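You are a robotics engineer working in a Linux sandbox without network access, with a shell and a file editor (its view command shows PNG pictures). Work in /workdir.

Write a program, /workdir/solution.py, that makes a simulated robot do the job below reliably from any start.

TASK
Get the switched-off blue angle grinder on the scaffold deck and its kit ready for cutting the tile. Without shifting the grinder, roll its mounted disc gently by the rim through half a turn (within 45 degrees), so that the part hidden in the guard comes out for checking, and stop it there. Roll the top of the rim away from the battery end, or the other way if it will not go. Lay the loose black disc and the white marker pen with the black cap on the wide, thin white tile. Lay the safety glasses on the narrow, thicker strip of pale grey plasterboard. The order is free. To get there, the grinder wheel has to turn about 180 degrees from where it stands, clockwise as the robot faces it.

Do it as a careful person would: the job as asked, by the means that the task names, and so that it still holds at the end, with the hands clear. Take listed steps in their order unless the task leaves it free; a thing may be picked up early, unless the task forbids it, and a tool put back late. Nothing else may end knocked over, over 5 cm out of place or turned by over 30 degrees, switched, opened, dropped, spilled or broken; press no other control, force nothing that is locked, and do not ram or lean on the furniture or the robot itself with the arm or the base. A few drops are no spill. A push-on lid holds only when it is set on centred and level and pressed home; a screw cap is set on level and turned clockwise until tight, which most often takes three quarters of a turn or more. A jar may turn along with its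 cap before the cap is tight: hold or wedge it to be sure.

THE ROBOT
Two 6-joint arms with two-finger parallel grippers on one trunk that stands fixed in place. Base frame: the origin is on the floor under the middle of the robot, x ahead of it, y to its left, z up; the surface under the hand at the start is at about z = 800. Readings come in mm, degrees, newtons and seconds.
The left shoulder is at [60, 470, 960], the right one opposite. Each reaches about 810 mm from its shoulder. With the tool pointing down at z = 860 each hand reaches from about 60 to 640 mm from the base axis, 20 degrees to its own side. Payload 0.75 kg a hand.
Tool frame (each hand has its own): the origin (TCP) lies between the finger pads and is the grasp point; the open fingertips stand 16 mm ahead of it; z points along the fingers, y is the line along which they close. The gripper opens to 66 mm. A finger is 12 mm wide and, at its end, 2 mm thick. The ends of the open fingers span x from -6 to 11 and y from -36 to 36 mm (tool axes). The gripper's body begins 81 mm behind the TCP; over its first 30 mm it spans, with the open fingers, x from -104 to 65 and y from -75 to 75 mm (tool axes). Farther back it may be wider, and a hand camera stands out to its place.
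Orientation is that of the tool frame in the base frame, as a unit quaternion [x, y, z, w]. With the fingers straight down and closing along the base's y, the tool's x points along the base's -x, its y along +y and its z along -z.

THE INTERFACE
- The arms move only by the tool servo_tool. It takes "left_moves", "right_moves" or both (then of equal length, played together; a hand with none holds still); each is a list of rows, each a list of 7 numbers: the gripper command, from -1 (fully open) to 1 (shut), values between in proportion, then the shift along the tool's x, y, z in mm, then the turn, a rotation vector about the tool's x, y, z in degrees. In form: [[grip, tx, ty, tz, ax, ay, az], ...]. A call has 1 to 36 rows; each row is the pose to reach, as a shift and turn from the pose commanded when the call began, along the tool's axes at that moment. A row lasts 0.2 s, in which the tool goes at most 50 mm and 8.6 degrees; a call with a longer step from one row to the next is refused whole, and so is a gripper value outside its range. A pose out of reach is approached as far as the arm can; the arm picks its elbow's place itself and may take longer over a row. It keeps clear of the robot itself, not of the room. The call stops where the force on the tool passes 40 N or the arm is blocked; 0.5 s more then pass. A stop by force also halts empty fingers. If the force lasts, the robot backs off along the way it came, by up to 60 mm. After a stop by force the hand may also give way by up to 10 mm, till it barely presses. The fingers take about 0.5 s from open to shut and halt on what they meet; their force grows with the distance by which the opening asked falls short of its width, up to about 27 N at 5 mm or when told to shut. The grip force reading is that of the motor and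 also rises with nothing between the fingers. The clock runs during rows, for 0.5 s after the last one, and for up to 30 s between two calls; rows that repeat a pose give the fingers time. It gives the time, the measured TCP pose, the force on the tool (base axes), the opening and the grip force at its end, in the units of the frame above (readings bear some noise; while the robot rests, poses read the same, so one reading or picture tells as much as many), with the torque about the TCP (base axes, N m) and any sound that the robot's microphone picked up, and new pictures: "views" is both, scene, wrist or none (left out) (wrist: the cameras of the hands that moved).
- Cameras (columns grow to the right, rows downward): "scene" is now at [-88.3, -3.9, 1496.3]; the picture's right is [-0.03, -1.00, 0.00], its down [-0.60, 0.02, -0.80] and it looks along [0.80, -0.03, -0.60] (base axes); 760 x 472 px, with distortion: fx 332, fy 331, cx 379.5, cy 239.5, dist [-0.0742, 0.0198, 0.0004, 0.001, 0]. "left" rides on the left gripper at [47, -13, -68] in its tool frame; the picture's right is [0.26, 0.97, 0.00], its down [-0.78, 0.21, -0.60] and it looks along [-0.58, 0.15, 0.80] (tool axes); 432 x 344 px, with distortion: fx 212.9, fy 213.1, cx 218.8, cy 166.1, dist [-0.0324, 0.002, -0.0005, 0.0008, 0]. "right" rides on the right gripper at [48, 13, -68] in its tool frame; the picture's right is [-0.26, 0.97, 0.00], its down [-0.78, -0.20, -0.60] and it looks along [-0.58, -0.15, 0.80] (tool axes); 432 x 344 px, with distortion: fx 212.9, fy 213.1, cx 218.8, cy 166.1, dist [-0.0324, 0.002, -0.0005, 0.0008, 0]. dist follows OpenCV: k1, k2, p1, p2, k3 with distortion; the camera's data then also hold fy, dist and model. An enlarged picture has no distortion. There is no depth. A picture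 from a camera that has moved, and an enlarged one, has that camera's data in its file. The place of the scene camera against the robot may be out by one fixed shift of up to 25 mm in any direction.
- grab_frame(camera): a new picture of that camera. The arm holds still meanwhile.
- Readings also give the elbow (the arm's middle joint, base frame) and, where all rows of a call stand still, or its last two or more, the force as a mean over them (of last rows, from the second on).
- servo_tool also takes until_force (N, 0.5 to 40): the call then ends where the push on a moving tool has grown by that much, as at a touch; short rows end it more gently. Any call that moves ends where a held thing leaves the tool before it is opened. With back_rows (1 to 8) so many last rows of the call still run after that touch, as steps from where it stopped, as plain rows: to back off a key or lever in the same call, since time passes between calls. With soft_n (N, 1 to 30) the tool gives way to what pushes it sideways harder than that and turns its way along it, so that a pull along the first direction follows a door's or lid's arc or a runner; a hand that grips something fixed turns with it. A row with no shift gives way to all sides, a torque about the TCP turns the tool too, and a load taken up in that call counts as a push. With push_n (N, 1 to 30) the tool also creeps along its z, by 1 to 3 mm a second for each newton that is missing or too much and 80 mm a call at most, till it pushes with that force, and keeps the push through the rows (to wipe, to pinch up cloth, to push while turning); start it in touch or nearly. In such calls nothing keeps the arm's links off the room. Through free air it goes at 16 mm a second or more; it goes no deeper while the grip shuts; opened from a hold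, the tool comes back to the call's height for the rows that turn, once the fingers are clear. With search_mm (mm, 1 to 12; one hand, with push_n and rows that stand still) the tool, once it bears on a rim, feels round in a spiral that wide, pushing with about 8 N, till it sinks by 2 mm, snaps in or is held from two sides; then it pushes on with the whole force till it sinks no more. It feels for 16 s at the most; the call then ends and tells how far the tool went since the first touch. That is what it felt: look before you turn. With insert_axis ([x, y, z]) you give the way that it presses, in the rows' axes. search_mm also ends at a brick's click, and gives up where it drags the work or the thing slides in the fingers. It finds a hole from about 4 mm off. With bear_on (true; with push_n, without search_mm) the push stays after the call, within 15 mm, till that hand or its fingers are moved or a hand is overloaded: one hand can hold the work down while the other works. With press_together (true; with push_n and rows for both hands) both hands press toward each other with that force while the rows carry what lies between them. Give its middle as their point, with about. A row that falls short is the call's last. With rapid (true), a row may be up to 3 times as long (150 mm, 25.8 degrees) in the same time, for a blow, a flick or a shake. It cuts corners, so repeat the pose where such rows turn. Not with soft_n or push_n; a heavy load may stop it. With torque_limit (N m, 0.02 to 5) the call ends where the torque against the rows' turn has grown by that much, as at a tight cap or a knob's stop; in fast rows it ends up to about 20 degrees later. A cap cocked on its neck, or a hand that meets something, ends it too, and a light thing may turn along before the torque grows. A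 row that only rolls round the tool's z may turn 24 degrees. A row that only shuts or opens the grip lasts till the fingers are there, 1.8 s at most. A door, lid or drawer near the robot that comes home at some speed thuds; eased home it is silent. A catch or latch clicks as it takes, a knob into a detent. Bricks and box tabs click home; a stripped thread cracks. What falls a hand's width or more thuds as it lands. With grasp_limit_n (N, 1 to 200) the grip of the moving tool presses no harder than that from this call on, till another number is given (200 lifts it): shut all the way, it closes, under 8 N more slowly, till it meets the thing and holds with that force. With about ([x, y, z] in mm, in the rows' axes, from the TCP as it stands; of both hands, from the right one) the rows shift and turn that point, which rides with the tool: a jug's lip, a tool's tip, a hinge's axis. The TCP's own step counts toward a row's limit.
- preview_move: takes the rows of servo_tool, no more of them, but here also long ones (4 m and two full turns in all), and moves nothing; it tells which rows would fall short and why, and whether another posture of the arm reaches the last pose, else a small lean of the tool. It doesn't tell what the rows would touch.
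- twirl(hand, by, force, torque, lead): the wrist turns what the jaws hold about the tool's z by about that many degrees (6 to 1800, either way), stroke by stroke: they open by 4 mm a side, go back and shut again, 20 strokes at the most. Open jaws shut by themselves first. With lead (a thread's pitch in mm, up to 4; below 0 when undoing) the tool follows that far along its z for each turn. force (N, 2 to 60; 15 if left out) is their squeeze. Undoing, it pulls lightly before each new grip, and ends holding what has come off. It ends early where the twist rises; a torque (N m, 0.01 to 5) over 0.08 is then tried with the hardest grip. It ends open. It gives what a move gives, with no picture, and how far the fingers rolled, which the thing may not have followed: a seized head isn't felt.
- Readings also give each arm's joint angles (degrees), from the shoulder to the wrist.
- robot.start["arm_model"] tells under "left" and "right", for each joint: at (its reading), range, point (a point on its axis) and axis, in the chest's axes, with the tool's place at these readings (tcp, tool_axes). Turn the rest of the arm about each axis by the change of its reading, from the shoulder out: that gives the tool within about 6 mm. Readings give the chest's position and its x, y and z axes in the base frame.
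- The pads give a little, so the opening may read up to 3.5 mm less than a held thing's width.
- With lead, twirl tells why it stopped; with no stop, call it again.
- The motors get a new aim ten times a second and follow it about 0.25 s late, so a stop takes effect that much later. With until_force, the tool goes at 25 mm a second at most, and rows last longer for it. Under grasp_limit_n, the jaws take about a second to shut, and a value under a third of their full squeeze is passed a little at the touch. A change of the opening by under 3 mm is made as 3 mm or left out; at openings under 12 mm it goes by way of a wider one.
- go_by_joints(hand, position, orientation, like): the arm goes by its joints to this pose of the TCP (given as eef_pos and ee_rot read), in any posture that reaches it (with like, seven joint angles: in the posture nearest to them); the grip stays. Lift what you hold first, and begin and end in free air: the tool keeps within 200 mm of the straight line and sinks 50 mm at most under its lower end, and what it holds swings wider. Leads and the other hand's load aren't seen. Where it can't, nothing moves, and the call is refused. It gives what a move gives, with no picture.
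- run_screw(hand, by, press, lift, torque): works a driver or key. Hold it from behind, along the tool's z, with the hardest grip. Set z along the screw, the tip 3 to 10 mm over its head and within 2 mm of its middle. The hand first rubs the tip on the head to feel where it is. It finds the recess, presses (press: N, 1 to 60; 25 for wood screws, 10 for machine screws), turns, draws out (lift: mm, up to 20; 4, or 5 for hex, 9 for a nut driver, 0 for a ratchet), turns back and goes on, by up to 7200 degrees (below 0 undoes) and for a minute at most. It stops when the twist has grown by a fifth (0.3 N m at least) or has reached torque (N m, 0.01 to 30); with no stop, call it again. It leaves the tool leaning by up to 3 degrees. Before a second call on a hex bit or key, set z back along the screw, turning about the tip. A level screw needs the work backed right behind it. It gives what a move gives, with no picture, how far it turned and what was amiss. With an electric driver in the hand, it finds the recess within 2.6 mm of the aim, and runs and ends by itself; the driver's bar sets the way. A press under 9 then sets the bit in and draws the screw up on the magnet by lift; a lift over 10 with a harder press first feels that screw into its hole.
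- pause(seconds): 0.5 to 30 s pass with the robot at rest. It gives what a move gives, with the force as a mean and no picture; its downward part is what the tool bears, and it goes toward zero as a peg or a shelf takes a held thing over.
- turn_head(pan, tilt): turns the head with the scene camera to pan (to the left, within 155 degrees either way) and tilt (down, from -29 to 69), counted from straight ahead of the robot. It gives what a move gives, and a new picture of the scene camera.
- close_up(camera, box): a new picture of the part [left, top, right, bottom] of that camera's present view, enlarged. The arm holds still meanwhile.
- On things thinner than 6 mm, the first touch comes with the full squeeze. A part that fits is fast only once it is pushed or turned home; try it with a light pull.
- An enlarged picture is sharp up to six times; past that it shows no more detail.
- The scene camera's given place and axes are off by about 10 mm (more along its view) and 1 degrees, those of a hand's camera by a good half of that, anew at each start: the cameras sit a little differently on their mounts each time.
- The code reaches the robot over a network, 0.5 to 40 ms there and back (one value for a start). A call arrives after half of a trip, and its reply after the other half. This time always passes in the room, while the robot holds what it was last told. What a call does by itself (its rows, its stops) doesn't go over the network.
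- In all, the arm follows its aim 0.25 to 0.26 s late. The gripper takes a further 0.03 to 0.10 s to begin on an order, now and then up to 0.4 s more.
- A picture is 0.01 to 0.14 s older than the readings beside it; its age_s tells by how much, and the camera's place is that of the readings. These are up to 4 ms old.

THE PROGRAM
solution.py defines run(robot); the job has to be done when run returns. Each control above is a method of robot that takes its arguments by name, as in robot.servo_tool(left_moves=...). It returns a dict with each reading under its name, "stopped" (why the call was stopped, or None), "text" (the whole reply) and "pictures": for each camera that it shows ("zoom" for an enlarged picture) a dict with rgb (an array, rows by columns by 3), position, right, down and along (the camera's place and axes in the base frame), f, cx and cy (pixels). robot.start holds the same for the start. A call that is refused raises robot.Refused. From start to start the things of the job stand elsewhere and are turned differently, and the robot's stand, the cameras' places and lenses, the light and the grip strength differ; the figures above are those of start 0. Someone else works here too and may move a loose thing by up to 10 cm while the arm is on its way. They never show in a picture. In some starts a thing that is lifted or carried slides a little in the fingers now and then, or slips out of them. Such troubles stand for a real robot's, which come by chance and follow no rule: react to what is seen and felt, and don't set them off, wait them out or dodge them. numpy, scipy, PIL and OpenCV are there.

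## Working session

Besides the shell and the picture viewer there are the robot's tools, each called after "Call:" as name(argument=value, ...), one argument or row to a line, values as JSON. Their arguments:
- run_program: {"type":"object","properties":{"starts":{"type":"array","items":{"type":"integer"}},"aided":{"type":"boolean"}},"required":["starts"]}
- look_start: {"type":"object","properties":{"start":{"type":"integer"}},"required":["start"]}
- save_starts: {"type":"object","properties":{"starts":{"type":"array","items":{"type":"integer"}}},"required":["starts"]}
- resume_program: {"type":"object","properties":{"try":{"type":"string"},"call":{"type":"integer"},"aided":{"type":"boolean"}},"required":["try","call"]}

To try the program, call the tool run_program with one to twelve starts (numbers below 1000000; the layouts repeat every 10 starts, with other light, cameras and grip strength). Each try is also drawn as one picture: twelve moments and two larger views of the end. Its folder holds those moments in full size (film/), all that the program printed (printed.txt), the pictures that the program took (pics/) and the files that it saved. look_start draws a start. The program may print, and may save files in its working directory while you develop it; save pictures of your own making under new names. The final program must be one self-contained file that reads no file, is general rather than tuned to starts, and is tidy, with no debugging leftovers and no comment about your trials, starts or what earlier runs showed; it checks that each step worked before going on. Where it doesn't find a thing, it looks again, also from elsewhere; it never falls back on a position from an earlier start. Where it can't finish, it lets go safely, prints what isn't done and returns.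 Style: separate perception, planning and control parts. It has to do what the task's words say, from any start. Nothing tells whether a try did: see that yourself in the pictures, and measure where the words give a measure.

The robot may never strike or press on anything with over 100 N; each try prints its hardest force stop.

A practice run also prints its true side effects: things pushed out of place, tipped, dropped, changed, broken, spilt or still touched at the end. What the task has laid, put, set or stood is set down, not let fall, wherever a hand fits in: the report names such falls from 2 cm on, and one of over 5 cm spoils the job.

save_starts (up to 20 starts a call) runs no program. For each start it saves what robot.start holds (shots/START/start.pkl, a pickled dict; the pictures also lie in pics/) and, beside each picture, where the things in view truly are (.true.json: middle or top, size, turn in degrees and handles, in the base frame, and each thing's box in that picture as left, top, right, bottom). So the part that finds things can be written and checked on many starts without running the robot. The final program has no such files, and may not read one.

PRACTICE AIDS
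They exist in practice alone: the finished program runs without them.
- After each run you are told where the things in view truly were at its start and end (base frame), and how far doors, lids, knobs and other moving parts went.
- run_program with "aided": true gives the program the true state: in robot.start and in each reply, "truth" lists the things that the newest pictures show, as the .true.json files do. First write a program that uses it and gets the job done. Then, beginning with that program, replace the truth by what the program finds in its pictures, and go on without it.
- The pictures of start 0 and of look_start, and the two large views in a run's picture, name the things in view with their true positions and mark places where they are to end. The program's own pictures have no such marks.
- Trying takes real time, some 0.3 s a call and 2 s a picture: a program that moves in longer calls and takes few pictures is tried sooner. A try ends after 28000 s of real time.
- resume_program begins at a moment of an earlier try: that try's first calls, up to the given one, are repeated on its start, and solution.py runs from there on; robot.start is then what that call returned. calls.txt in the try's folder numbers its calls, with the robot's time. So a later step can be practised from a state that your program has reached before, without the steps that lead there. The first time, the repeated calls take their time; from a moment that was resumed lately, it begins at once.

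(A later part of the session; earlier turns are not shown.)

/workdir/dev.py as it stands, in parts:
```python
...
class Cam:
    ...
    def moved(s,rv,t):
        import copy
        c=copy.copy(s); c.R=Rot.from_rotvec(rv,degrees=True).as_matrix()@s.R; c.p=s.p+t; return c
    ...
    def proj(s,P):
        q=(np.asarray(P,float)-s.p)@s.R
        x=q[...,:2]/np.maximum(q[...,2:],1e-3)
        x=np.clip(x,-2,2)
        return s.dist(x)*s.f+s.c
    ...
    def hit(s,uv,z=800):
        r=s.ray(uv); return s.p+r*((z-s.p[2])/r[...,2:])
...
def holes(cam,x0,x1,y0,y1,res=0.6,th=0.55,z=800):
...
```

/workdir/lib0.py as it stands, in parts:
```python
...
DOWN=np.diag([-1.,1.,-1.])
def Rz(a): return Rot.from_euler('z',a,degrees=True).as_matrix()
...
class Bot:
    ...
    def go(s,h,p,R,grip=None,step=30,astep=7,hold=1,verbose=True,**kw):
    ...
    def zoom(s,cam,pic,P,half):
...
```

```bash
cd /workdir; cat >> dev.py <<'E'
def lattice(wheel):
    o=np.array(wheel[:2])-[435,-248]
    return np.array([[318.56+r*48.09+o[0],178.31+c*50.65-20.3*(r%2)+o[1],800.5] for r in range(5) for c in range(-17,18)])
from scipy.spatial import cKDTree
def true_cam(cam,lat,x0=None,th=0.6):
    tree=cKDTree(lat[:,:2]); best=None
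    c0=cam if x0 is None else cam.moved(x0[:3],x0[3:])
    bx=(lat[:,0].min()-50,lat[:,0].max()+50,cam.p[1]-330,cam.p[1]+330)
    H,o=holes(c0,*bx,th=th)
    if len(H)<5: return None
    uv=c0.proj(H[:,:3])
    rng=np.random.default_rng(0)
    starts=[np.zeros(6) if x0 is None else x0]+[np.r_[rng.normal(0,3,3),rng.normal(0,5,3)] for _ in range(10 if x0 is not None else 40)]
    for x in starts:
        for sc in (6,3,1.5,0.7):
            P=cam.moved(x[:3],x[3:]).hit(uv,800.5); d,i=tree.query(P[:,:2])
            s=least_squares(lambda x:np.r_[(cam.moved(x[:3],x[3:]).hit(uv,800.5)-lat[i])[:,:2].ravel(),x[3:]*0.01,x[:3]*0.02],x,loss='cauchy',f_scale=sc,max_nfev=8)
            x=s.x
        d,i=tree.query(cam.moved(x[:3],x[3:]).hit(uv,800.5)[:,:2])
        score=np.sum(np.exp(-d**2/2))-np.linalg.norm(x[3:])/10
        if best is None or score>best[0]: best=(score,x,(d<1.2).sum(),len(d),np.median(d))
        if x0 is not None and (d<1.2).mean()>0.8 and len(d)>7: break
    x=best[1]; c0=cam.moved(x[:3],x[3:])
    H,o=holes(c0,*bx,th=0.5); d,i=tree.query(H[:,:2]); ok=d<2.5
    if ok.sum()<5: return None
    uv=c0.proj(H[ok,:3]); 
    s=least_squares(lambda x:(cam.moved(x[:3],x[3:]).proj(lat[i[ok]]*[1,1,0]+[0,0,800.5])-uv).ravel(),x,loss='cauchy',f_scale=0.3)
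    return s.x,ok.sum(),np.median(abs(s.fun))
E
cat > t2.py <<'E'
from dev import *
import sys
L=pickle.load(open(sys.argv[1]+'/log.pkl','rb'))
lat=lattice(L['T']['grinder wheel']['centre'])
x=None; out=[]
for e in L['log'][5:]:
    c=Cam(e['pic']); h=e['hand']
    r=true_cam(c,lat,x)
    if r is None: print(e['tag'],'none'); continue
    x=r[0]; ct=c.moved(x[:3],x[3:])
    tcp=np.array(e['read'][h+'_eef_pos']); tt=ct.p+ct.R@c.R.T@(tcp-c.p)
    e['true']=x; e['n']=r[1]; e['res']=r[2]
    print(h[0],e['tag'].ljust(12),x[:3],x[3:].round(1),'tcp',(tt-tcp).round(1),r[1],round(r[2],2))
    e['pic'].pop('rgb'); out.append(e)
pickle.dump((out,L['model']),open(sys.argv[1]+'/true.pkl','wb'))
E
(python3 t2.py runs/004_start0 > tmp/o0.txt &) ; time python3 t2.py runs/004_start4
```

```text
r [0, 0, 0]    [ 2.21 -0.1   3.79] [ 10.3 -14.9  -9.8] tcp [ 11.1  -9.  -10.2] 12 0.18
r [30, 0, 0]   [2.1  0.04 3.88] [ 11.3 -13.7  -9.7] tcp [ 12.   -8.  -10.1] 13 0.1
r [0, 0, 0]    [1.92 1.62 4.09] [ 15.6 -13.   -9.6] tcp [ 14.4  -7.4 -11.3] 13 0.1
r [-30, 0, 0]  [2.18 0.69 3.68] [ 12.5 -13.9  -9.1] tcp [ 12.4  -8.2 -10.1] 15 0.09
r [0, 0, 0]    [ 2.18 -0.09  3.93] [  9.9 -14.4  -9.6] tcp [10.7 -8.4 -9.9] 13 0.16
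r [0, 30, 0]   [2.06 0.15 3.84] [ 11.1 -14.   -9.7] tcp [ 11.6  -8.3 -10.2] 12 0.16
r [0, 0, 0]    [2.24 1.41 3.7 ] [ 16.1 -13.8  -8.2] tcp [15.2 -8.2 -9.8] 15 0.22
r [0, -30, 0]  [1.69 0.59 3.96] [ 11.5 -12.1 -11.9] tcp [ 11.6  -6.9 -12.8] 12 0.26
r [0, 0, 0]    [2.   0.21 3.93] [ 11.2 -13.5  -9.7] tcp [ 11.6  -7.8 -10.2] 12 0.15
r [0, 0, 30]   [ 2.08 -0.29  3.96] [  9.4 -13.8  -9.9] tcp [ 10.4  -8.  -10. ] 13 0.16
r [0, 0, 0]    [2.08 0.21 3.77] [ 11.5 -13.9  -9.6] tcp [ 11.9  -8.3 -10.2] 12 0.13
r [0, 0, -30]  [1.94 1.06 3.69] [ 14.9 -12.8  -8.8] tcp [ 14.3  -7.4 -10.1] 13 0.14
r [0, 0, 0]    [1.6  0.26 4.15] [ 10.2 -12.  -11.6] tcp [ 10.6  -6.6 -12.1] 12 0.16
r [5, 0, 0]    [ 2.41 -0.68  4.02] [  7.2 -16.4 -10.3] tcp [  8.7 -10.1 -10.1] 14 0.37
r [10, 0, 0]   [ 2.13 -0.37  3.83] [  9.1 -14.1 -10.1] tcp [ 10.2  -8.3 -10.2] 13 0.13
r [5, 0, 0]    [2.19 0.79 3.81] [ 14.4 -14.   -8.5] tcp [14.1 -8.2 -9.6] 12 0.12
r [0, 0, 0]    [1.74 0.84 4.13] [ 12.5 -12.6 -11.1] tcp [ 12.3  -7.2 -12.2] 12 0.11
r [0, 5, 0]    [1.89 1.44 4.17] [ 15.  -13.1 -10.4] tcp [ 14.1  -7.4 -12. ] 13 0.17
r [0, 10, 0]   [2.06 0.05 3.78] [ 10.7 -13.4 -10. ] tcp [ 11.3  -7.8 -10.4] 11 0.14
r [0, 5, 0]    [2.42 0.58 3.96] [ 12.5 -15.6  -8.5] tcp [12.6 -9.4 -9.4] 13 0.21
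r [0, 0, 0]    [1.84 1.61 4.16] [ 15.5 -12.9 -10.2] tcp [ 14.4  -7.3 -11.9] 13 0.13
r yaw30        [1.82 1.03 3.57] [ 15.1  -6.7 -11.2] tcp [ 13.   -1.6 -11.6] 8 0.11
r yaw60        [2.11 0.6  3.63] [ 14.4  -1.6 -10.6] tcp [11.5  3.  -9.6] 12 0.1
r yaw90        [2.02 0.92 3.58] [ 12.    3.7 -10.8] tcp [ 8.   6.7 -9.2] 13 0.21
r yaw60        [2.16 0.73 3.64] [ 14.9  -1.7 -10.9] tcp [11.8  2.9 -9.9] 12 0.1
r yaw30        [2.33 0.94 3.63] [16.7 -8.5 -9.8] tcp [14.7 -2.8 -9.9] 8 0.09
r yaw0         [1.98 1.64 4.2 ] [ 15.8 -13.4  -9.6] tcp [ 14.7  -7.6 -11.3] 13 0.27
r yaw-30       [ 0.31 -4.97  4.35] [-16.5 -10.9 -15.9] tcp [ -8.1  -7.5 -12.7] 10 0.22
r yaw-60       [ 1.97 -0.32  4.13] [ -3.4 -17.2  -7.1] tcp [  0.4 -13.9  -8.6] 17 0.19
r yaw-90       [1.55 0.37 3.93] [ -5.4 -12.5  -7.9] tcp [ -2.5 -11.5  -9.2] 19 0.21
r yaw0         [1.94 1.62 4.17] [ 15.9 -13.4  -9.8] tcp [ 14.8  -7.6 -11.6] 12 0.14
r tilt         [1.68 4.95 3.2 ] [-14.1  19.7   1.5] tcp [-20.2  24.3  -2.3] 8 0.14
r tilt         [2.12 0.31 3.8 ] [ 12.  -14.1  -9.4] tcp [ 12.3  -8.4 -10. ] 12 0.14
r tilt         [1.95 1.05 4.02] [ 11.1 -14.8  -8.4] tcp [ 11.4  -9.2 -10. ] 14 0.22
r tilt         [1.69 0.9  4.08] [ 12.5 -12.5 -11.5] tcp [ 12.3  -7.1 -12.6] 13 0.2
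r tilt         [1.87 0.93 4.1 ] [ 11.8  -9.7 -12.8] tcp [ 11.4  -4.7 -13.8] 16 0.38
r tilt         [2.01 1.37 4.15] [ 14.5 -14.  -10.2] tcp [ 13.7  -8.2 -11.7] 12 0.15
r tilt         [3.13 1.08 3.8 ] [ 11.5 -12.2 -13. ] tcp [ 10.7  -6.3 -14. ] 20 0.37
r tilt         [1.41 0.31 3.65] [ 12.6 -13.6  -8.9] tcp [13.1 -8.5 -9.5] 13 0.15
r tilt         [1.4  0.79 4.06] [ 12.8 -11.2 -11.8] tcp [ 12.6  -6.1 -12.7] 13 0.21
r far          [ 1.57 -0.86  3.9 ] [  2.4 -13.1 -14. ] tcp [  4.2  -7.9 -13.6] 18 0.32
r far          [1.65 0.85 4.48] [ 14.2 -12.1  -7.6] tcp [14.  -6.4 -8.6] 12 0.17
r far          [1.64 1.67 4.52] [ 18.1 -12.   -6.2] tcp [17.  -6.2 -7.9] 13 0.12
r far          [2.27 0.28 3.59] [ 11.6 -13.8 -10.1] tcp [ 12.   -8.2 -10.8] 18 0.16
r far          [ 2.11 -0.38  3.51] [ 10.7 -12.1 -11.9] tcp [ 11.8  -6.7 -11.9] 20 0.11
l [0, 0, 0]    [-0.28  1.55  2.01] [ 3.3  3.3 12. ] tcp [ 1.   4.5 10.7] 19 0.17
l [30, 0, 0]   [-0.31  1.5   1.95] [ 3.2  3.1 12.1] tcp [ 1.   4.3 10.8] 21 0.16
l [0, 0, 0]    [-0.3   1.43  2.  ] [ 3.   3.3 11.9] tcp [ 0.8  4.5 10.7] 19 0.11
l [-30, 0, 0]  [-0.28  1.57  2.01] [ 3.4  3.3 12.1] tcp [ 1.   4.6 10.8] 21 0.14
l [0, 0, 0]    [-0.35  1.49  1.93] [ 2.9  3.6 11.9] tcp [ 0.7  4.8 10.7] 17 0.13
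l [0, 30, 0]   [-0.36  1.54  2.01] [ 3.2  3.3 12.2] tcp [ 0.9  4.4 10.9] 20 0.12
l [0, 0, 0]    [-0.29  1.56  1.96] [ 3.2  3.3 12.1] tcp [ 0.9  4.6 10.7] 19 0.08
l [0, -30, 0]  [-0.29  1.62  1.96] [ 3.5  3.7 12.3] tcp [ 1.1  4.9 10.9] 20 0.09
l [0, 0, 0]    [-0.36  1.54  1.99] [ 3.7  3.6 12.1] tcp [ 1.3  4.7 10.8] 17 0.08
l [0, 0, 30]   [-0.27  1.49  1.9 ] [ 3.6  3.4 12. ] tcp [ 1.3  4.5 10.7] 20 0.09
l [0, 0, 0]    [-0.36  1.41  1.9 ] [ 2.6  3.9 12. ] tcp [ 0.5  5.  10.7] 19 0.09
l [0, 0, -30]  [-0.38  1.68  2.01] [ 3.4  3.7 12.3] tcp [ 1.   4.9 10.9] 17 0.07
l [0, 0, 0]    [-0.38  1.52  2.01] [ 3.4  3.6 12. ] tcp [ 1.   4.7 10.8] 19 0.11
l [5, 0, 0]    [-0.35  1.45  1.98] [ 3.1  3.6 12. ] tcp [ 0.9  4.7 10.8] 17 0.1
l [10, 0, 0]   [-0.4   1.68  2.03] [ 3.8  3.5 12.7] tcp [ 1.3  4.7 11.3] 17 0.14
l [5, 0, 0]    [-0.32  1.56  1.96] [ 3.6  3.4 12.1] tcp [ 1.3  4.6 10.8] 17 0.1
l [0, 0, 0]    [-0.32  1.5   2.03] [ 3.3  3.2 12.3] tcp [ 1.   4.4 11.1] 18 0.09
l [0, 5, 0]    [-0.32  1.52  2.01] [ 3.4  3.6 12.2] tcp [ 1.1  4.8 10.9] 17 0.11
l [0, 10, 0]   [-0.35  1.44  1.96] [ 3.2  3.4 12. ] tcp [ 1.   4.5 10.8] 19 0.13
l [0, 5, 0]    [-0.28  1.51  2.  ] [ 3.6  3.3 11.9] tcp [ 1.3  4.5 10.7] 18 0.11
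l [0, 0, 0]    [-0.33  1.52  1.97] [ 3.1  3.6 12.2] tcp [ 0.8  4.8 10.9] 17 0.12
l yaw30        [-0.25  1.6   2.09] [ 4.6  1.7 11.9] tcp [ 1.4  2.5 10.9] 15 0.2
l yaw60        [-0.77  1.34  2.01] [ 4.6  3.4 12. ] tcp [ 1.4  2.8 11.1] 20 0.12
l yaw90        [-0.94  1.42  2.07] [ 6.4  4.2 11.3] tcp [ 3.   2.5 10.9] 20 0.15
l yaw60        [-0.77  1.19  1.94] [ 4.   3.5 11.9] tcp [ 1.   2.9 11.1] 18 0.08
l yaw30        [-0.4   1.41  1.96] [ 3.5  2.7 11.5] tcp [ 0.6  3.3 10.5] 16 0.08
l yaw0         [-0.29  1.52  1.99] [ 3.3  3.5 11.8] tcp [ 1.   4.7 10.6] 17 0.11
l yaw-30       [-0.28  1.68  1.94] [ 3.5  4.6 12.6] tcp [ 1.8  5.8 11.3] 18 0.13
l yaw-60       [0.04 1.13 2.02] [ 2.   4.9 11.4] tcp [ 1.8  6.2 10.8] 18 0.09
l yaw-90       [0.14 0.72 2.04] [ 1.8  5.1 11.3] tcp [ 2.6  5.7 11. ] 18 0.19
l yaw0         [-0.35  1.52  1.95] [ 3.1  3.4 12. ] tcp [ 0.8  4.6 10.7] 19 0.14
l tilt         [-0.3   1.19  2.08] [ 2.5  1.9 11.7] tcp [ 0.3  3.2 10.6] 21 0.11
l tilt         [-0.34  1.51  1.97] [ 3.2  3.7 12.1] tcp [ 0.9  4.8 10.9] 19 0.11
l tilt         [-0.43  1.79  1.83] [ 3.8  5.4 12.2] tcp [ 1.5  6.2 10.8] 17 0.1
l tilt         [-0.29  1.6   1.96] [ 3.1  3.3 12.1] tcp [ 0.7  4.5 10.7] 18 0.1
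l tilt         [-0.1   1.49  1.88] [ 5.4  3.1 12.2] tcp [ 3.1  4.1 11.3] 23 0.09
l tilt         [-0.29  1.52  2.01] [ 3.5  3.2 12.1] tcp [ 1.1  4.4 10.9] 20 0.08
l tilt         [-0.09  1.54  1.7 ] [ 7.7  3.9 12.8] tcp [ 5.2  4.3 12.2] 27 0.18
l tilt         [-0.43  1.49  2.09] [ 1.1  3.4 11. ] tcp [-1.   5.   9.4] 17 0.09
l tilt         [-0.23  1.47  1.98] [ 3.   3.1 11.9] tcp [ 0.8  4.5 10.7] 17 0.1
l far          [0.02 1.47 1.8 ] [ 3.   3.5 12.4] tcp [ 0.8  4.9 11.2] 22 0.1
l far          [0.05 1.3  1.35] [ 3.   4.  12.4] tcp [ 1.2  5.1 11.4] 23 0.11
l far          [-0.    1.48  1.44] [ 4.1  4.1 12.6] tcp [ 2.   5.2 11.4] 22 0.1
l far          [-0.44  1.41  1.81] [ 3.2  3.6 12.4] tcp [ 1.1  4.5 11.1] 23 0.15
l far          [-0.96  0.7   1.71] [-1.3  4.4 11. ] tcp [-2.5  4.7 10.2] 17 0.12
real	1m7.363s
user	1m3.874s
sys	0m2.804s
```

```bash
cd /workdir; sleep 15; awk 'NR%2==1' tmp/o0.txt
```

```text
r [0, 0, 0]    [-0.97  0.27 -1.98] [ 16.7  -0.  -11.3] tcp [ 16.   -2.8 -11.3] 13 0.22
r [0, 0, 0]    [-1.08 -0.37 -1.92] [ 13.9  -0.1 -12.9] tcp [ 13.9  -2.9 -12.3] 13 0.18
r [0, 0, 0]    [-1.03  0.4  -2.  ] [ 17.4   0.3 -11.2] tcp [ 16.4  -2.6 -11.3] 14 0.17
r [0, 0, 0]    [-1.17 -1.12 -1.82] [ 10.4   0.3 -13.6] tcp [ 11.3  -2.6 -12.4] 15 0.21
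r [0, 0, 0]    [-0.98  0.36 -1.97] [ 17.3   0.  -11.2] tcp [ 16.4  -2.8 -11.2] 14 0.2
r [0, 0, 0]    [-1.07 -0.59 -1.92] [ 13.2  -0.1 -12.9] tcp [ 13.4  -2.9 -12.2] 12 0.21
r [0, 0, 0]    [-1.18 -1.61 -1.75] [  8.3   0.2 -14.8] tcp [  9.8  -2.6 -13.2] 13 0.11
r [10, 0, 0]   [-1.    0.33 -2.01] [ 17.3  -0.  -11.5] tcp [ 16.4  -2.9 -11.6] 13 0.14
r [0, 0, 0]    [-1.08 -0.59 -1.92] [ 13.2  -0.6 -12.8] tcp [ 13.4  -3.4 -12.1] 12 0.17
r [0, 10, 0]   [-1.07 -0.77 -1.83] [ 11.7   0.3 -13.1] tcp [ 12.2  -2.5 -12.3] 15 0.23
r [0, 0, 0]    [-1.14 -0.81 -1.92] [ 12.4  -0.  -13.2] tcp [ 12.9  -2.9 -12.3] 14 0.26
r yaw60        [-0.98 -0.45 -2.16] [  7.   10.7 -10.8] tcp [  8.8   8.2 -11.1] 10 0.07
r yaw60        [-0.95 -0.47 -2.14] [  7.   10.8 -10.9] tcp [  8.8   8.4 -11.2] 9 0.1
r yaw0         [-1.19 -2.05 -1.76] [  6.6   0.4 -15.1] tcp [  8.6  -2.5 -13.1] 13 0.14
r yaw-60       [-1.02 -0.72 -1.62] [  5.1 -10.4 -11.9] tcp [  4.6 -11.9 -10.9] 16 0.16
r yaw0         [-1.02  0.02 -1.9 ] [ 15.9  -0.5 -12.1] tcp [ 15.4  -3.2 -11.9] 13 0.29
r tilt         [-1.03  0.17 -1.95] [ 16.2   0.2 -11.4] tcp [ 15.6  -2.6 -11.3] 14 0.2
r tilt         [-0.89  1.11 -1.93] [ 20.1  -1.1 -10.6] tcp [ 18.3  -3.6 -11.2] 13 0.18
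r tilt         [-1.08 -0.48 -1.95] [ 13.9   0.  -12.9] tcp [ 14.   -2.9 -12.3] 14 0.21
r tilt         [-0.3  -0.6  -1.82] [17.1  0.3 -8.7] tcp [17.2 -2.1 -7.9] 8 0.25
r far          [-2.34 -1.51 -1.51] [ 10.7   5.1 -13. ] tcp [ 11.9   1.1 -10.9] 10 0.15
r far          [-0.53 -0.34 -2.16] [15.6  0.  -9.5] tcp [15.5 -2.7 -9. ] 10 0.05
r far          [-0.72  0.1  -1.53] [ 15.3  -2.  -10.1] tcp [ 14.9  -4.3 -10. ] 17 0.07
l [30, 0, 0]   [2.08 1.21 0.67] [0.6 0.8 1.6] tcp [-0.9  3.9  1. ] 23 0.12
l [-30, 0, 0]  [2.03 1.04 0.54] [0.3 1.5 1.3] tcp [-1.1  4.4  0.9] 19 0.18
l [0, 30, 0]   [2.07 1.22 0.59] [0.2 0.9 1.6] tcp [-1.4  3.9  1.1] 22 0.15
l [0, -30, 0]  [2.07 0.99 0.67] [0.6 1.1 1.1] tcp [-0.8  4.2  0.8] 28 0.12
l [0, 0, 30]   [2.07 0.99 0.66] [0.5 1.7 1.6] tcp [-0.8  4.7  1.3] 23 0.17
l [0, 0, -30]  [2.03 1.13 0.51] [0.3 0.8 0.9] tcp [-1.2  3.6  0.4] 21 0.11
l [5, 0, 0]    [2.02 1.16 0.59] [0.6 1.4 1.5] tcp [-0.9  4.3  1.1] 23 0.16
l [5, 0, 0]    [1.96 1.16 0.63] [0.6 1.5 1.6] tcp [-0.9  4.3  1.1] 22 0.11
l [0, 5, 0]    [2.03 1.16 0.61] [0.9 1.3 1.3] tcp [-0.7  4.2  0.9] 24 0.14
l [0, 5, 0]    [1.97 1.17 0.58] [0.5 1.4 1.6] tcp [-1.   4.2  1.1] 23 0.22
l yaw30        [1.88 0.96 0.58] [ 0.6 -0.8  0.5] tcp [-0.9  1.8  1.1] 16 0.15
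l yaw90        [1.51 1.   0.65] [ 5.3 -2.  -0.7] tcp [ 3.6 -0.4  0.8] 13 0.11
l yaw30        [1.8  1.01 0.55] [ 0.8 -0.3  0.1] tcp [-0.8  2.2  0.7] 20 0.2
l yaw-30       [2.3  0.94 0.7 ] [0.5 2.9 2.2] tcp [-0.5  6.2  1. ] 19 0.11
l yaw-90       [2.18 0.57 0.72] [3.9 5.8 2.6] tcp [3.9 8.6 0.7] 20 0.14
l tilt         [2.07 0.73 0.83] [1.2 1.3 2. ] tcp [0.  4.3 2.3] 26 0.13
l tilt         [1.85 1.66 0.29] [0.  1.6 1.3] tcp [-2.1  4.1  0.1] 21 0.12
l tilt         [2.17 1.32 0.46] [1.2 1.6 2.9] tcp [-0.6  4.8  2.6] 22 0.2
l tilt         [2.28 1.42 0.41] [2.6 1.8 3.7] tcp [0.5 5.2 3.7] 22 0.15
l tilt         [2.03 1.01 0.6 ] [0.2 1.3 1.2] tcp [-1.2  4.2  0.8] 24 0.16
l far          [3.48 1.23 1.96] [-1.5  0.5 -8.2] tcp [-3.5  6.2 -8.3] 20 0.1
l far          [2.21 0.82 0.97] [0.4 0.9 1.4] tcp [-0.8  4.3  1.3] 29 0.1
```

```bash
cd /workdir; cat >> dev.py <<'E'
JI=[0,1,3,4,5,6]
def fk(m,q):
    R=np.eye(3); t=np.zeros(3); frames=[]
    for i in JI:
        a=np.array(m['axis'][i]); a=a/np.linalg.norm(a); p=np.array(m['point'][i])
        frames.append((R@p+t+[0,0,960],R@a))
        Ri=Rot.from_rotvec(a*np.radians(q[i]-m['at'][i])).as_matrix()
        t=t+R@(p-Ri@p); R=R@Ri
    u,_,v=np.linalg.svd(np.array(m['tool_axes']).T)
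    return R@np.array(m['tcp'])+t+[0,0,960],R@u@v,frames
E
cat > t3.py <<'E'
from dev import *
import sys
L=pickle.load(open(sys.argv[1]+'/log.pkl','rb'))
out,model=pickle.load(open(sys.argv[1]+'/true.pkl','rb'))
lat=lattice(L['T']['grinder wheel']['centre']); tree=cKDTree(lat[:,:2])
for h in ('right','left'):
    E=[e for e in out if e['hand']==h]
    med=np.median([e['true'] for e in E],0)
    obs=[]
    for e in L['log'][5:]:
        if e['hand']!=h: continue
        m=[o for o in E if o['read']['t']==e['read']['t']]
        if not m or np.linalg.norm(m[0]['true'][:3]-med[:3])>3: continue
        c=Cam(e['pic']); x=m[0]['true']; c0=c.moved(x[:3],x[3:])
        H,o=holes(c0,lat[:,0].min()-50,lat[:,0].max()+50,c.p[1]-330,c.p[1]+330,th=0.7); d,i=tree.query(H[:,:2]); ok=d<2
        q=np.array(e['read'][h+'_joint angles']); p,R,fr=fk(model[h],q)
        obs.append((c,c0.proj(H[ok,:3]),lat[i[ok]],fr,R,e['tag'],p-e['read'][h+'_eef_pos']))
    print('fk err',np.abs([o[-1] for o in obs]).max(0))
    def cam(x,c,fr,R):
        w=sum(x[k]*fr[k][1] for k in range(6))+R@x[6:9]
        t=sum(np.radians(x[k])*np.cross(fr[k][1],c.p-fr[k][0]) for k in range(6))+R@x[9:12]
        return c.moved(w,t)
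    def f(x,flat=True):
        r=[cam(x,c,fr,R).proj(P+[x[12],x[13],0])-uv for c,uv,P,fr,R,_,_ in obs]
        return np.r_[np.concatenate(r).ravel(),x[:6]*0.1,x[6:9]*0.5,x[9:12]*0.05,x[12:]*0.3] if flat else r
    s=least_squares(f,np.zeros(14),loss='soft_l1',f_scale=0.3)
    print(h,'joints',s.x[:6],'mount',s.x[6:9],s.x[9:12],s.x[12:],np.median(abs(s.fun)))
    print(' '.join('%s:%s'%(o[5].replace(' ',''),np.median(r,0).round(1).tolist()) for o,r in zip(obs,f(s.x,False))))
E
python3 t3.py runs/004_start4 > tmp/o4.txt & python3 t3.py runs/004_start0; wait; cat tmp/o4.txt
```

```text
fk err [0.76 0.67 0.8 ]
right joints [ 0.32  0.05  0.06 -0.71  0.22  1.72] mount [ 0.25 -0.11  0.42] [-11.43  -0.83  11.18] [-3.8   1.34] 0.2835293956483298
[0,0,0]:[-0.0, 0.0] [30,0,0]:[-0.7, -0.5] [0,0,0]:[0.2, 0.0] [-30,0,0]:[0.2, 0.1] [0,0,0]:[-0.1, 0.1] [0,30,0]:[0.0, 0.1] [0,0,0]:[0.1, 0.1] [0,-30,0]:[0.1, 0.0] [0,0,0]:[0.0, 0.1] [0,0,30]:[-0.2, -0.9] [0,0,0]:[0.2, 0.2] [0,0,-30]:[0.3, -0.0] [0,0,0]:[0.2, 0.1] [5,0,0]:[-0.0, 0.1] [10,0,0]:[-0.1, 0.3] [5,0,0]:[0.0, 0.2] [0,0,0]:[-0.3, 0.3] [0,5,0]:[0.1, 0.2] [0,10,0]:[0.1, -0.0] [0,5,0]:[0.0, 0.2] [0,0,0]:[-0.0, 0.3] yaw30:[0.3, -0.2] yaw60:[-0.2, 0.3] yaw90:[-0.2, 0.3] yaw60:[-0.0, 0.4] yaw30:[0.1, -0.2] yaw0:[0.3, 0.2] yaw-30:[-1.3, -1.6] yaw-60:[0.3, 0.2] yaw-90:[0.4, 0.2] yaw0:[0.1, 0.4] tilt:[-0.1, -0.3] tilt:[-0.0, 0.1] tilt:[-0.1, -0.2] tilt:[0.1, 0.2] tilt:[-0.8, -0.8] tilt:[0.2, 0.1] tilt:[-0.7, -0.5] tilt:[0.3, 0.0] tilt:[0.0, 0.0] far:[0.3, -0.6] far:[0.0, -0.4] far:[-0.1, -0.3] far:[-0.5, -0.3] far:[-0.8, -0.7]
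fk err [0.61 0.52 0.58]
left joints [ 0.43  0.83 -0.85 -1.58  1.5   1.62] mount [-0.14  0.26 -0.12] [ 4.56  0.16 -2.33] [-3.87 -1.43] 0.18824476283508318
[0,0,0]:[0.0, -0.1] [30,0,0]:[-0.0, 0.4] [0,0,0]:[0.2, -0.1] [-30,0,0]:[-0.1, -0.3] [0,0,0]:[0.1, 0.0] [0,30,0]:[-0.1, -0.1] [0,0,0]:[0.0, 0.0] [0,-30,0]:[0.0, 0.1] [0,0,0]:[0.2, 0.3] [0,0,30]:[0.0, 0.3] [0,0,0]:[-0.1, -0.0] [0,0,-30]:[-0.2, -0.1] [0,0,0]:[-0.1, -0.3] [5,0,0]:[0.0, 0.0] [10,0,0]:[-0.0, 0.3] [5,0,0]:[-0.0, 0.1] [0,0,0]:[0.1, -0.1] [0,5,0]:[-0.1, 0.1] [0,10,0]:[-0.1, -0.1] [0,5,0]:[-0.1, -0.2] [0,0,0]:[-0.1, 0.0] yaw30:[0.0, 0.2] yaw60:[-0.0, -0.1] yaw90:[0.1, 0.0] yaw60:[0.0, -0.2] yaw30:[0.2, 0.0] yaw0:[-0.0, -0.1] yaw-30:[0.2, -0.1] yaw-60:[-0.2, 0.1] yaw-90:[0.1, 0.0] yaw0:[0.1, 0.0] tilt:[0.0, 0.0] tilt:[0.0, -0.0] tilt:[0.2, -0.1] tilt:[-0.0, -0.1] tilt:[-0.1, 0.2] tilt:[0.1, -0.2] tilt:[-0.2, 0.6] tilt:[0.2, -0.4] tilt:[-0.1, 0.1] far:[-0.2, 0.2] far:[4.5, -4.0] far:[-0.0, 0.2] far:[-0.1, 0.5] far:[0.3, -0.7]
fk err [0.55 0.57 0.58]
right joints [-0.42 -0.64  0.91  1.58 -0.95 -4.21] mount [-0.41 -0.19 -0.19] [-9.5  -6.79 10.86] [-3.41  3.55] 0.2936142948730165
[0,0,0]:[-0.1, 0.1] [30,0,0]:[0.2, 0.3] [0,0,0]:[-0.1, 0.0] [-30,0,0]:[0.1, 0.1] [0,0,0]:[0.2, 0.3] [0,30,0]:[-0.4, 0.3] [0,0,0]:[0.0, 0.3] [0,-30,0]:[-0.0, -0.1] [0,0,0]:[-0.0, 0.3] [0,0,30]:[-0.0, 0.4] [0,0,0]:[-0.3, 0.2] [0,0,-30]:[0.2, 0.2] [0,0,0]:[0.0, -0.2] [5,0,0]:[0.2, -0.0] [10,0,0]:[0.0, 0.1] [5,0,0]:[0.0, 0.7] [0,0,0]:[-0.1, -1.0] [0,5,0]:[0.3, -1.1] [0,10,0]:[-0.0, 0.0] [0,5,0]:[0.1, 0.0] [0,0,0]:[0.1, -0.1] yaw30:[0.5, -2.1] yaw60:[-0.1, 0.4] yaw90:[-0.1, 0.2] yaw60:[0.1, 0.3] yaw30:[0.2, 0.6] yaw0:[0.0, -0.1] yaw-60:[-0.2, 0.3] yaw-90:[0.6, 0.0] yaw0:[0.0, -0.1] tilt:[-0.1, 0.2] tilt:[0.2, -0.1] tilt:[0.2, -0.1] tilt:[-0.5, -1.3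] tilt:[-0.1, -0.1] tilt:[-0.1, 0.1] tilt:[0.1, -0.1] tilt:[-0.2, -1.5] far:[0.1, -0.3] far:[0.2, -0.1] far:[0.3, -0.0] far:[0.1, 0.1] far:[-0.6, -0.3]
fk err [0.57 0.72 0.62]
left joints [-0.32 -0.06  0.15  0.83  0.53  1.2 ] mount [-0.07  0.47 -0.14] [  1.08   0.36 -11.3 ] [-4.81 -2.84] 0.1606362303572837
[0,0,0]:[0.1, -0.1] [30,0,0]:[-0.1, 0.1] [0,0,0]:[-0.0, -0.2] [-30,0,0]:[0.0, -0.2] [0,0,0]:[-0.1, -0.1] [0,30,0]:[0.1, -0.2] [0,0,0]:[-0.1, -0.0] [0,-30,0]:[-0.0, -0.0] [0,0,0]:[-0.2, 0.1] [0,0,30]:[0.1, 0.3] [0,0,0]:[0.1, 0.1] [0,0,-30]:[-0.0, -0.2] [0,0,0]:[-0.0, -0.3] [5,0,0]:[-0.0, 0.0] [10,0,0]:[0.0, -0.0] [5,0,0]:[-0.1, 0.2] [0,0,0]:[-0.2, -0.1] [0,5,0]:[0.3, 0.0] [0,10,0]:[-0.2, 0.0] [0,5,0]:[-0.1, 0.1] [0,0,0]:[0.3, -0.2] yaw30:[-0.2, -0.0] yaw60:[0.1, 0.1] yaw90:[0.1, -0.1] yaw60:[-0.0, 0.2] yaw30:[0.1, -0.1] yaw0:[0.2, -0.1] yaw-30:[-0.1, -0.0] yaw-60:[0.0, -0.1] yaw-90:[0.3, 0.2] yaw0:[-0.2, -0.3] tilt:[-0.0, 0.0] tilt:[0.2, -0.2] tilt:[0.0, -0.0] tilt:[0.1, -0.3] tilt:[-0.2, 0.3] tilt:[-0.1, -0.1] tilt:[-0.0, 0.2] tilt:[-0.0, -0.4] tilt:[-0.0, 0.1] far:[0.1, 0.2] far:[0.0, 0.1] far:[0.1, -0.0] far:[0.2, 0.3] far:[1.0, -0.3]
```

```bash
cd /workdir; cat lib0.py > solution.py; cat >> solution.py <<'E'
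def orient(yaw,lean=0,to=0):
    return Rot.from_rotvec(Rz(to)@[0,-lean,0],degrees=True).as_matrix()@Rz(yaw)@DOWN
def run(robot):
    b=Bot(robot)
    T={t['name']:t for t in robot.start['truth']}
    log=[]
    def snap(h,tag):
        r=robot.grab_frame(camera=h)
        log.append(dict(tag=tag,hand=h,pic=r['pictures'][h],read={k:v for k,v in b.last.items() if k not in('pictures','text','truth')},cmd=b.cmd[h]))
    b.go('left',[300,520,1080],DOWN,verbose=False)
    b.go('right',[300,-560,1080],DOWN,verbose=False)
    r=robot.turn_head(pan=0,tilt=48)
    pic=r['pictures']['scene']; log.append(dict(tag='scene',pic=pic))
    for y in (-400,-130,130,400):
        r=b.zoom('scene',pic,[520,y,800],110); log.append(dict(tag='zoom',pic=r['pictures']['zoom']))
    for h,sg in (('right',-1),('left',1)):
        P=[([430,330,980],0,0,0),([430,250,980],0,0,0),([430,200,960],-30,0,0),([430,150,950],-60,0,0),([400,150,930],-100,0,0),([400,150,930],-150,0,0),
           ([400,200,930],-90,20,-90),([400,200,930],-40,20,90),([450,150,940],-30,20,-30),([500,120,940],-30,35,-30),([420,180,940],-30,15,150),([420,180,940],20,0,0),([400,220,940],70,0,0),
           ([500,100,940],-30,20,-30),([580,100,920],-30,35,-30),([580,100,920],-110,35,-30),([580,100,920],-180,35,-30),([480,40,920],-110,25,-45),([420,20,920],-40,20,-45),([450,350,1000],0,0,0),([400,500,950],0,0,0),([400,500,950],50,0,0)]
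        for p,yaw,lean,to in P:
            p=np.array(p)*[1,sg,1]
            if h=='right' and p[1]<-90: p[2]=max(p[2],950)
            b.go(h,p,orient(yaw*sg,lean,to*sg),hold=2,verbose=False); snap(h,'%d,%d,%d'%(yaw,lean,to))
        for g in (-0.5,0,0.5,1,-1):
            b.go(h,*b.cmd[h],grip=g,hold=4); snap(h,'grip%s'%g)
        b.go(h,[300,sg*540,1080],DOWN,verbose=False)
    print(robot.preview_move(right_moves=[[-1,-500,0,0,0,0,0]])['text'])
    print(robot.preview_move(right_moves=[[-1,0,0,0,0,0,0]]))
    pickle.dump(dict(log=log,T=T,model=robot.start['arm_model']),open('log.pkl','wb'))
E
```

```text
(no output)
```

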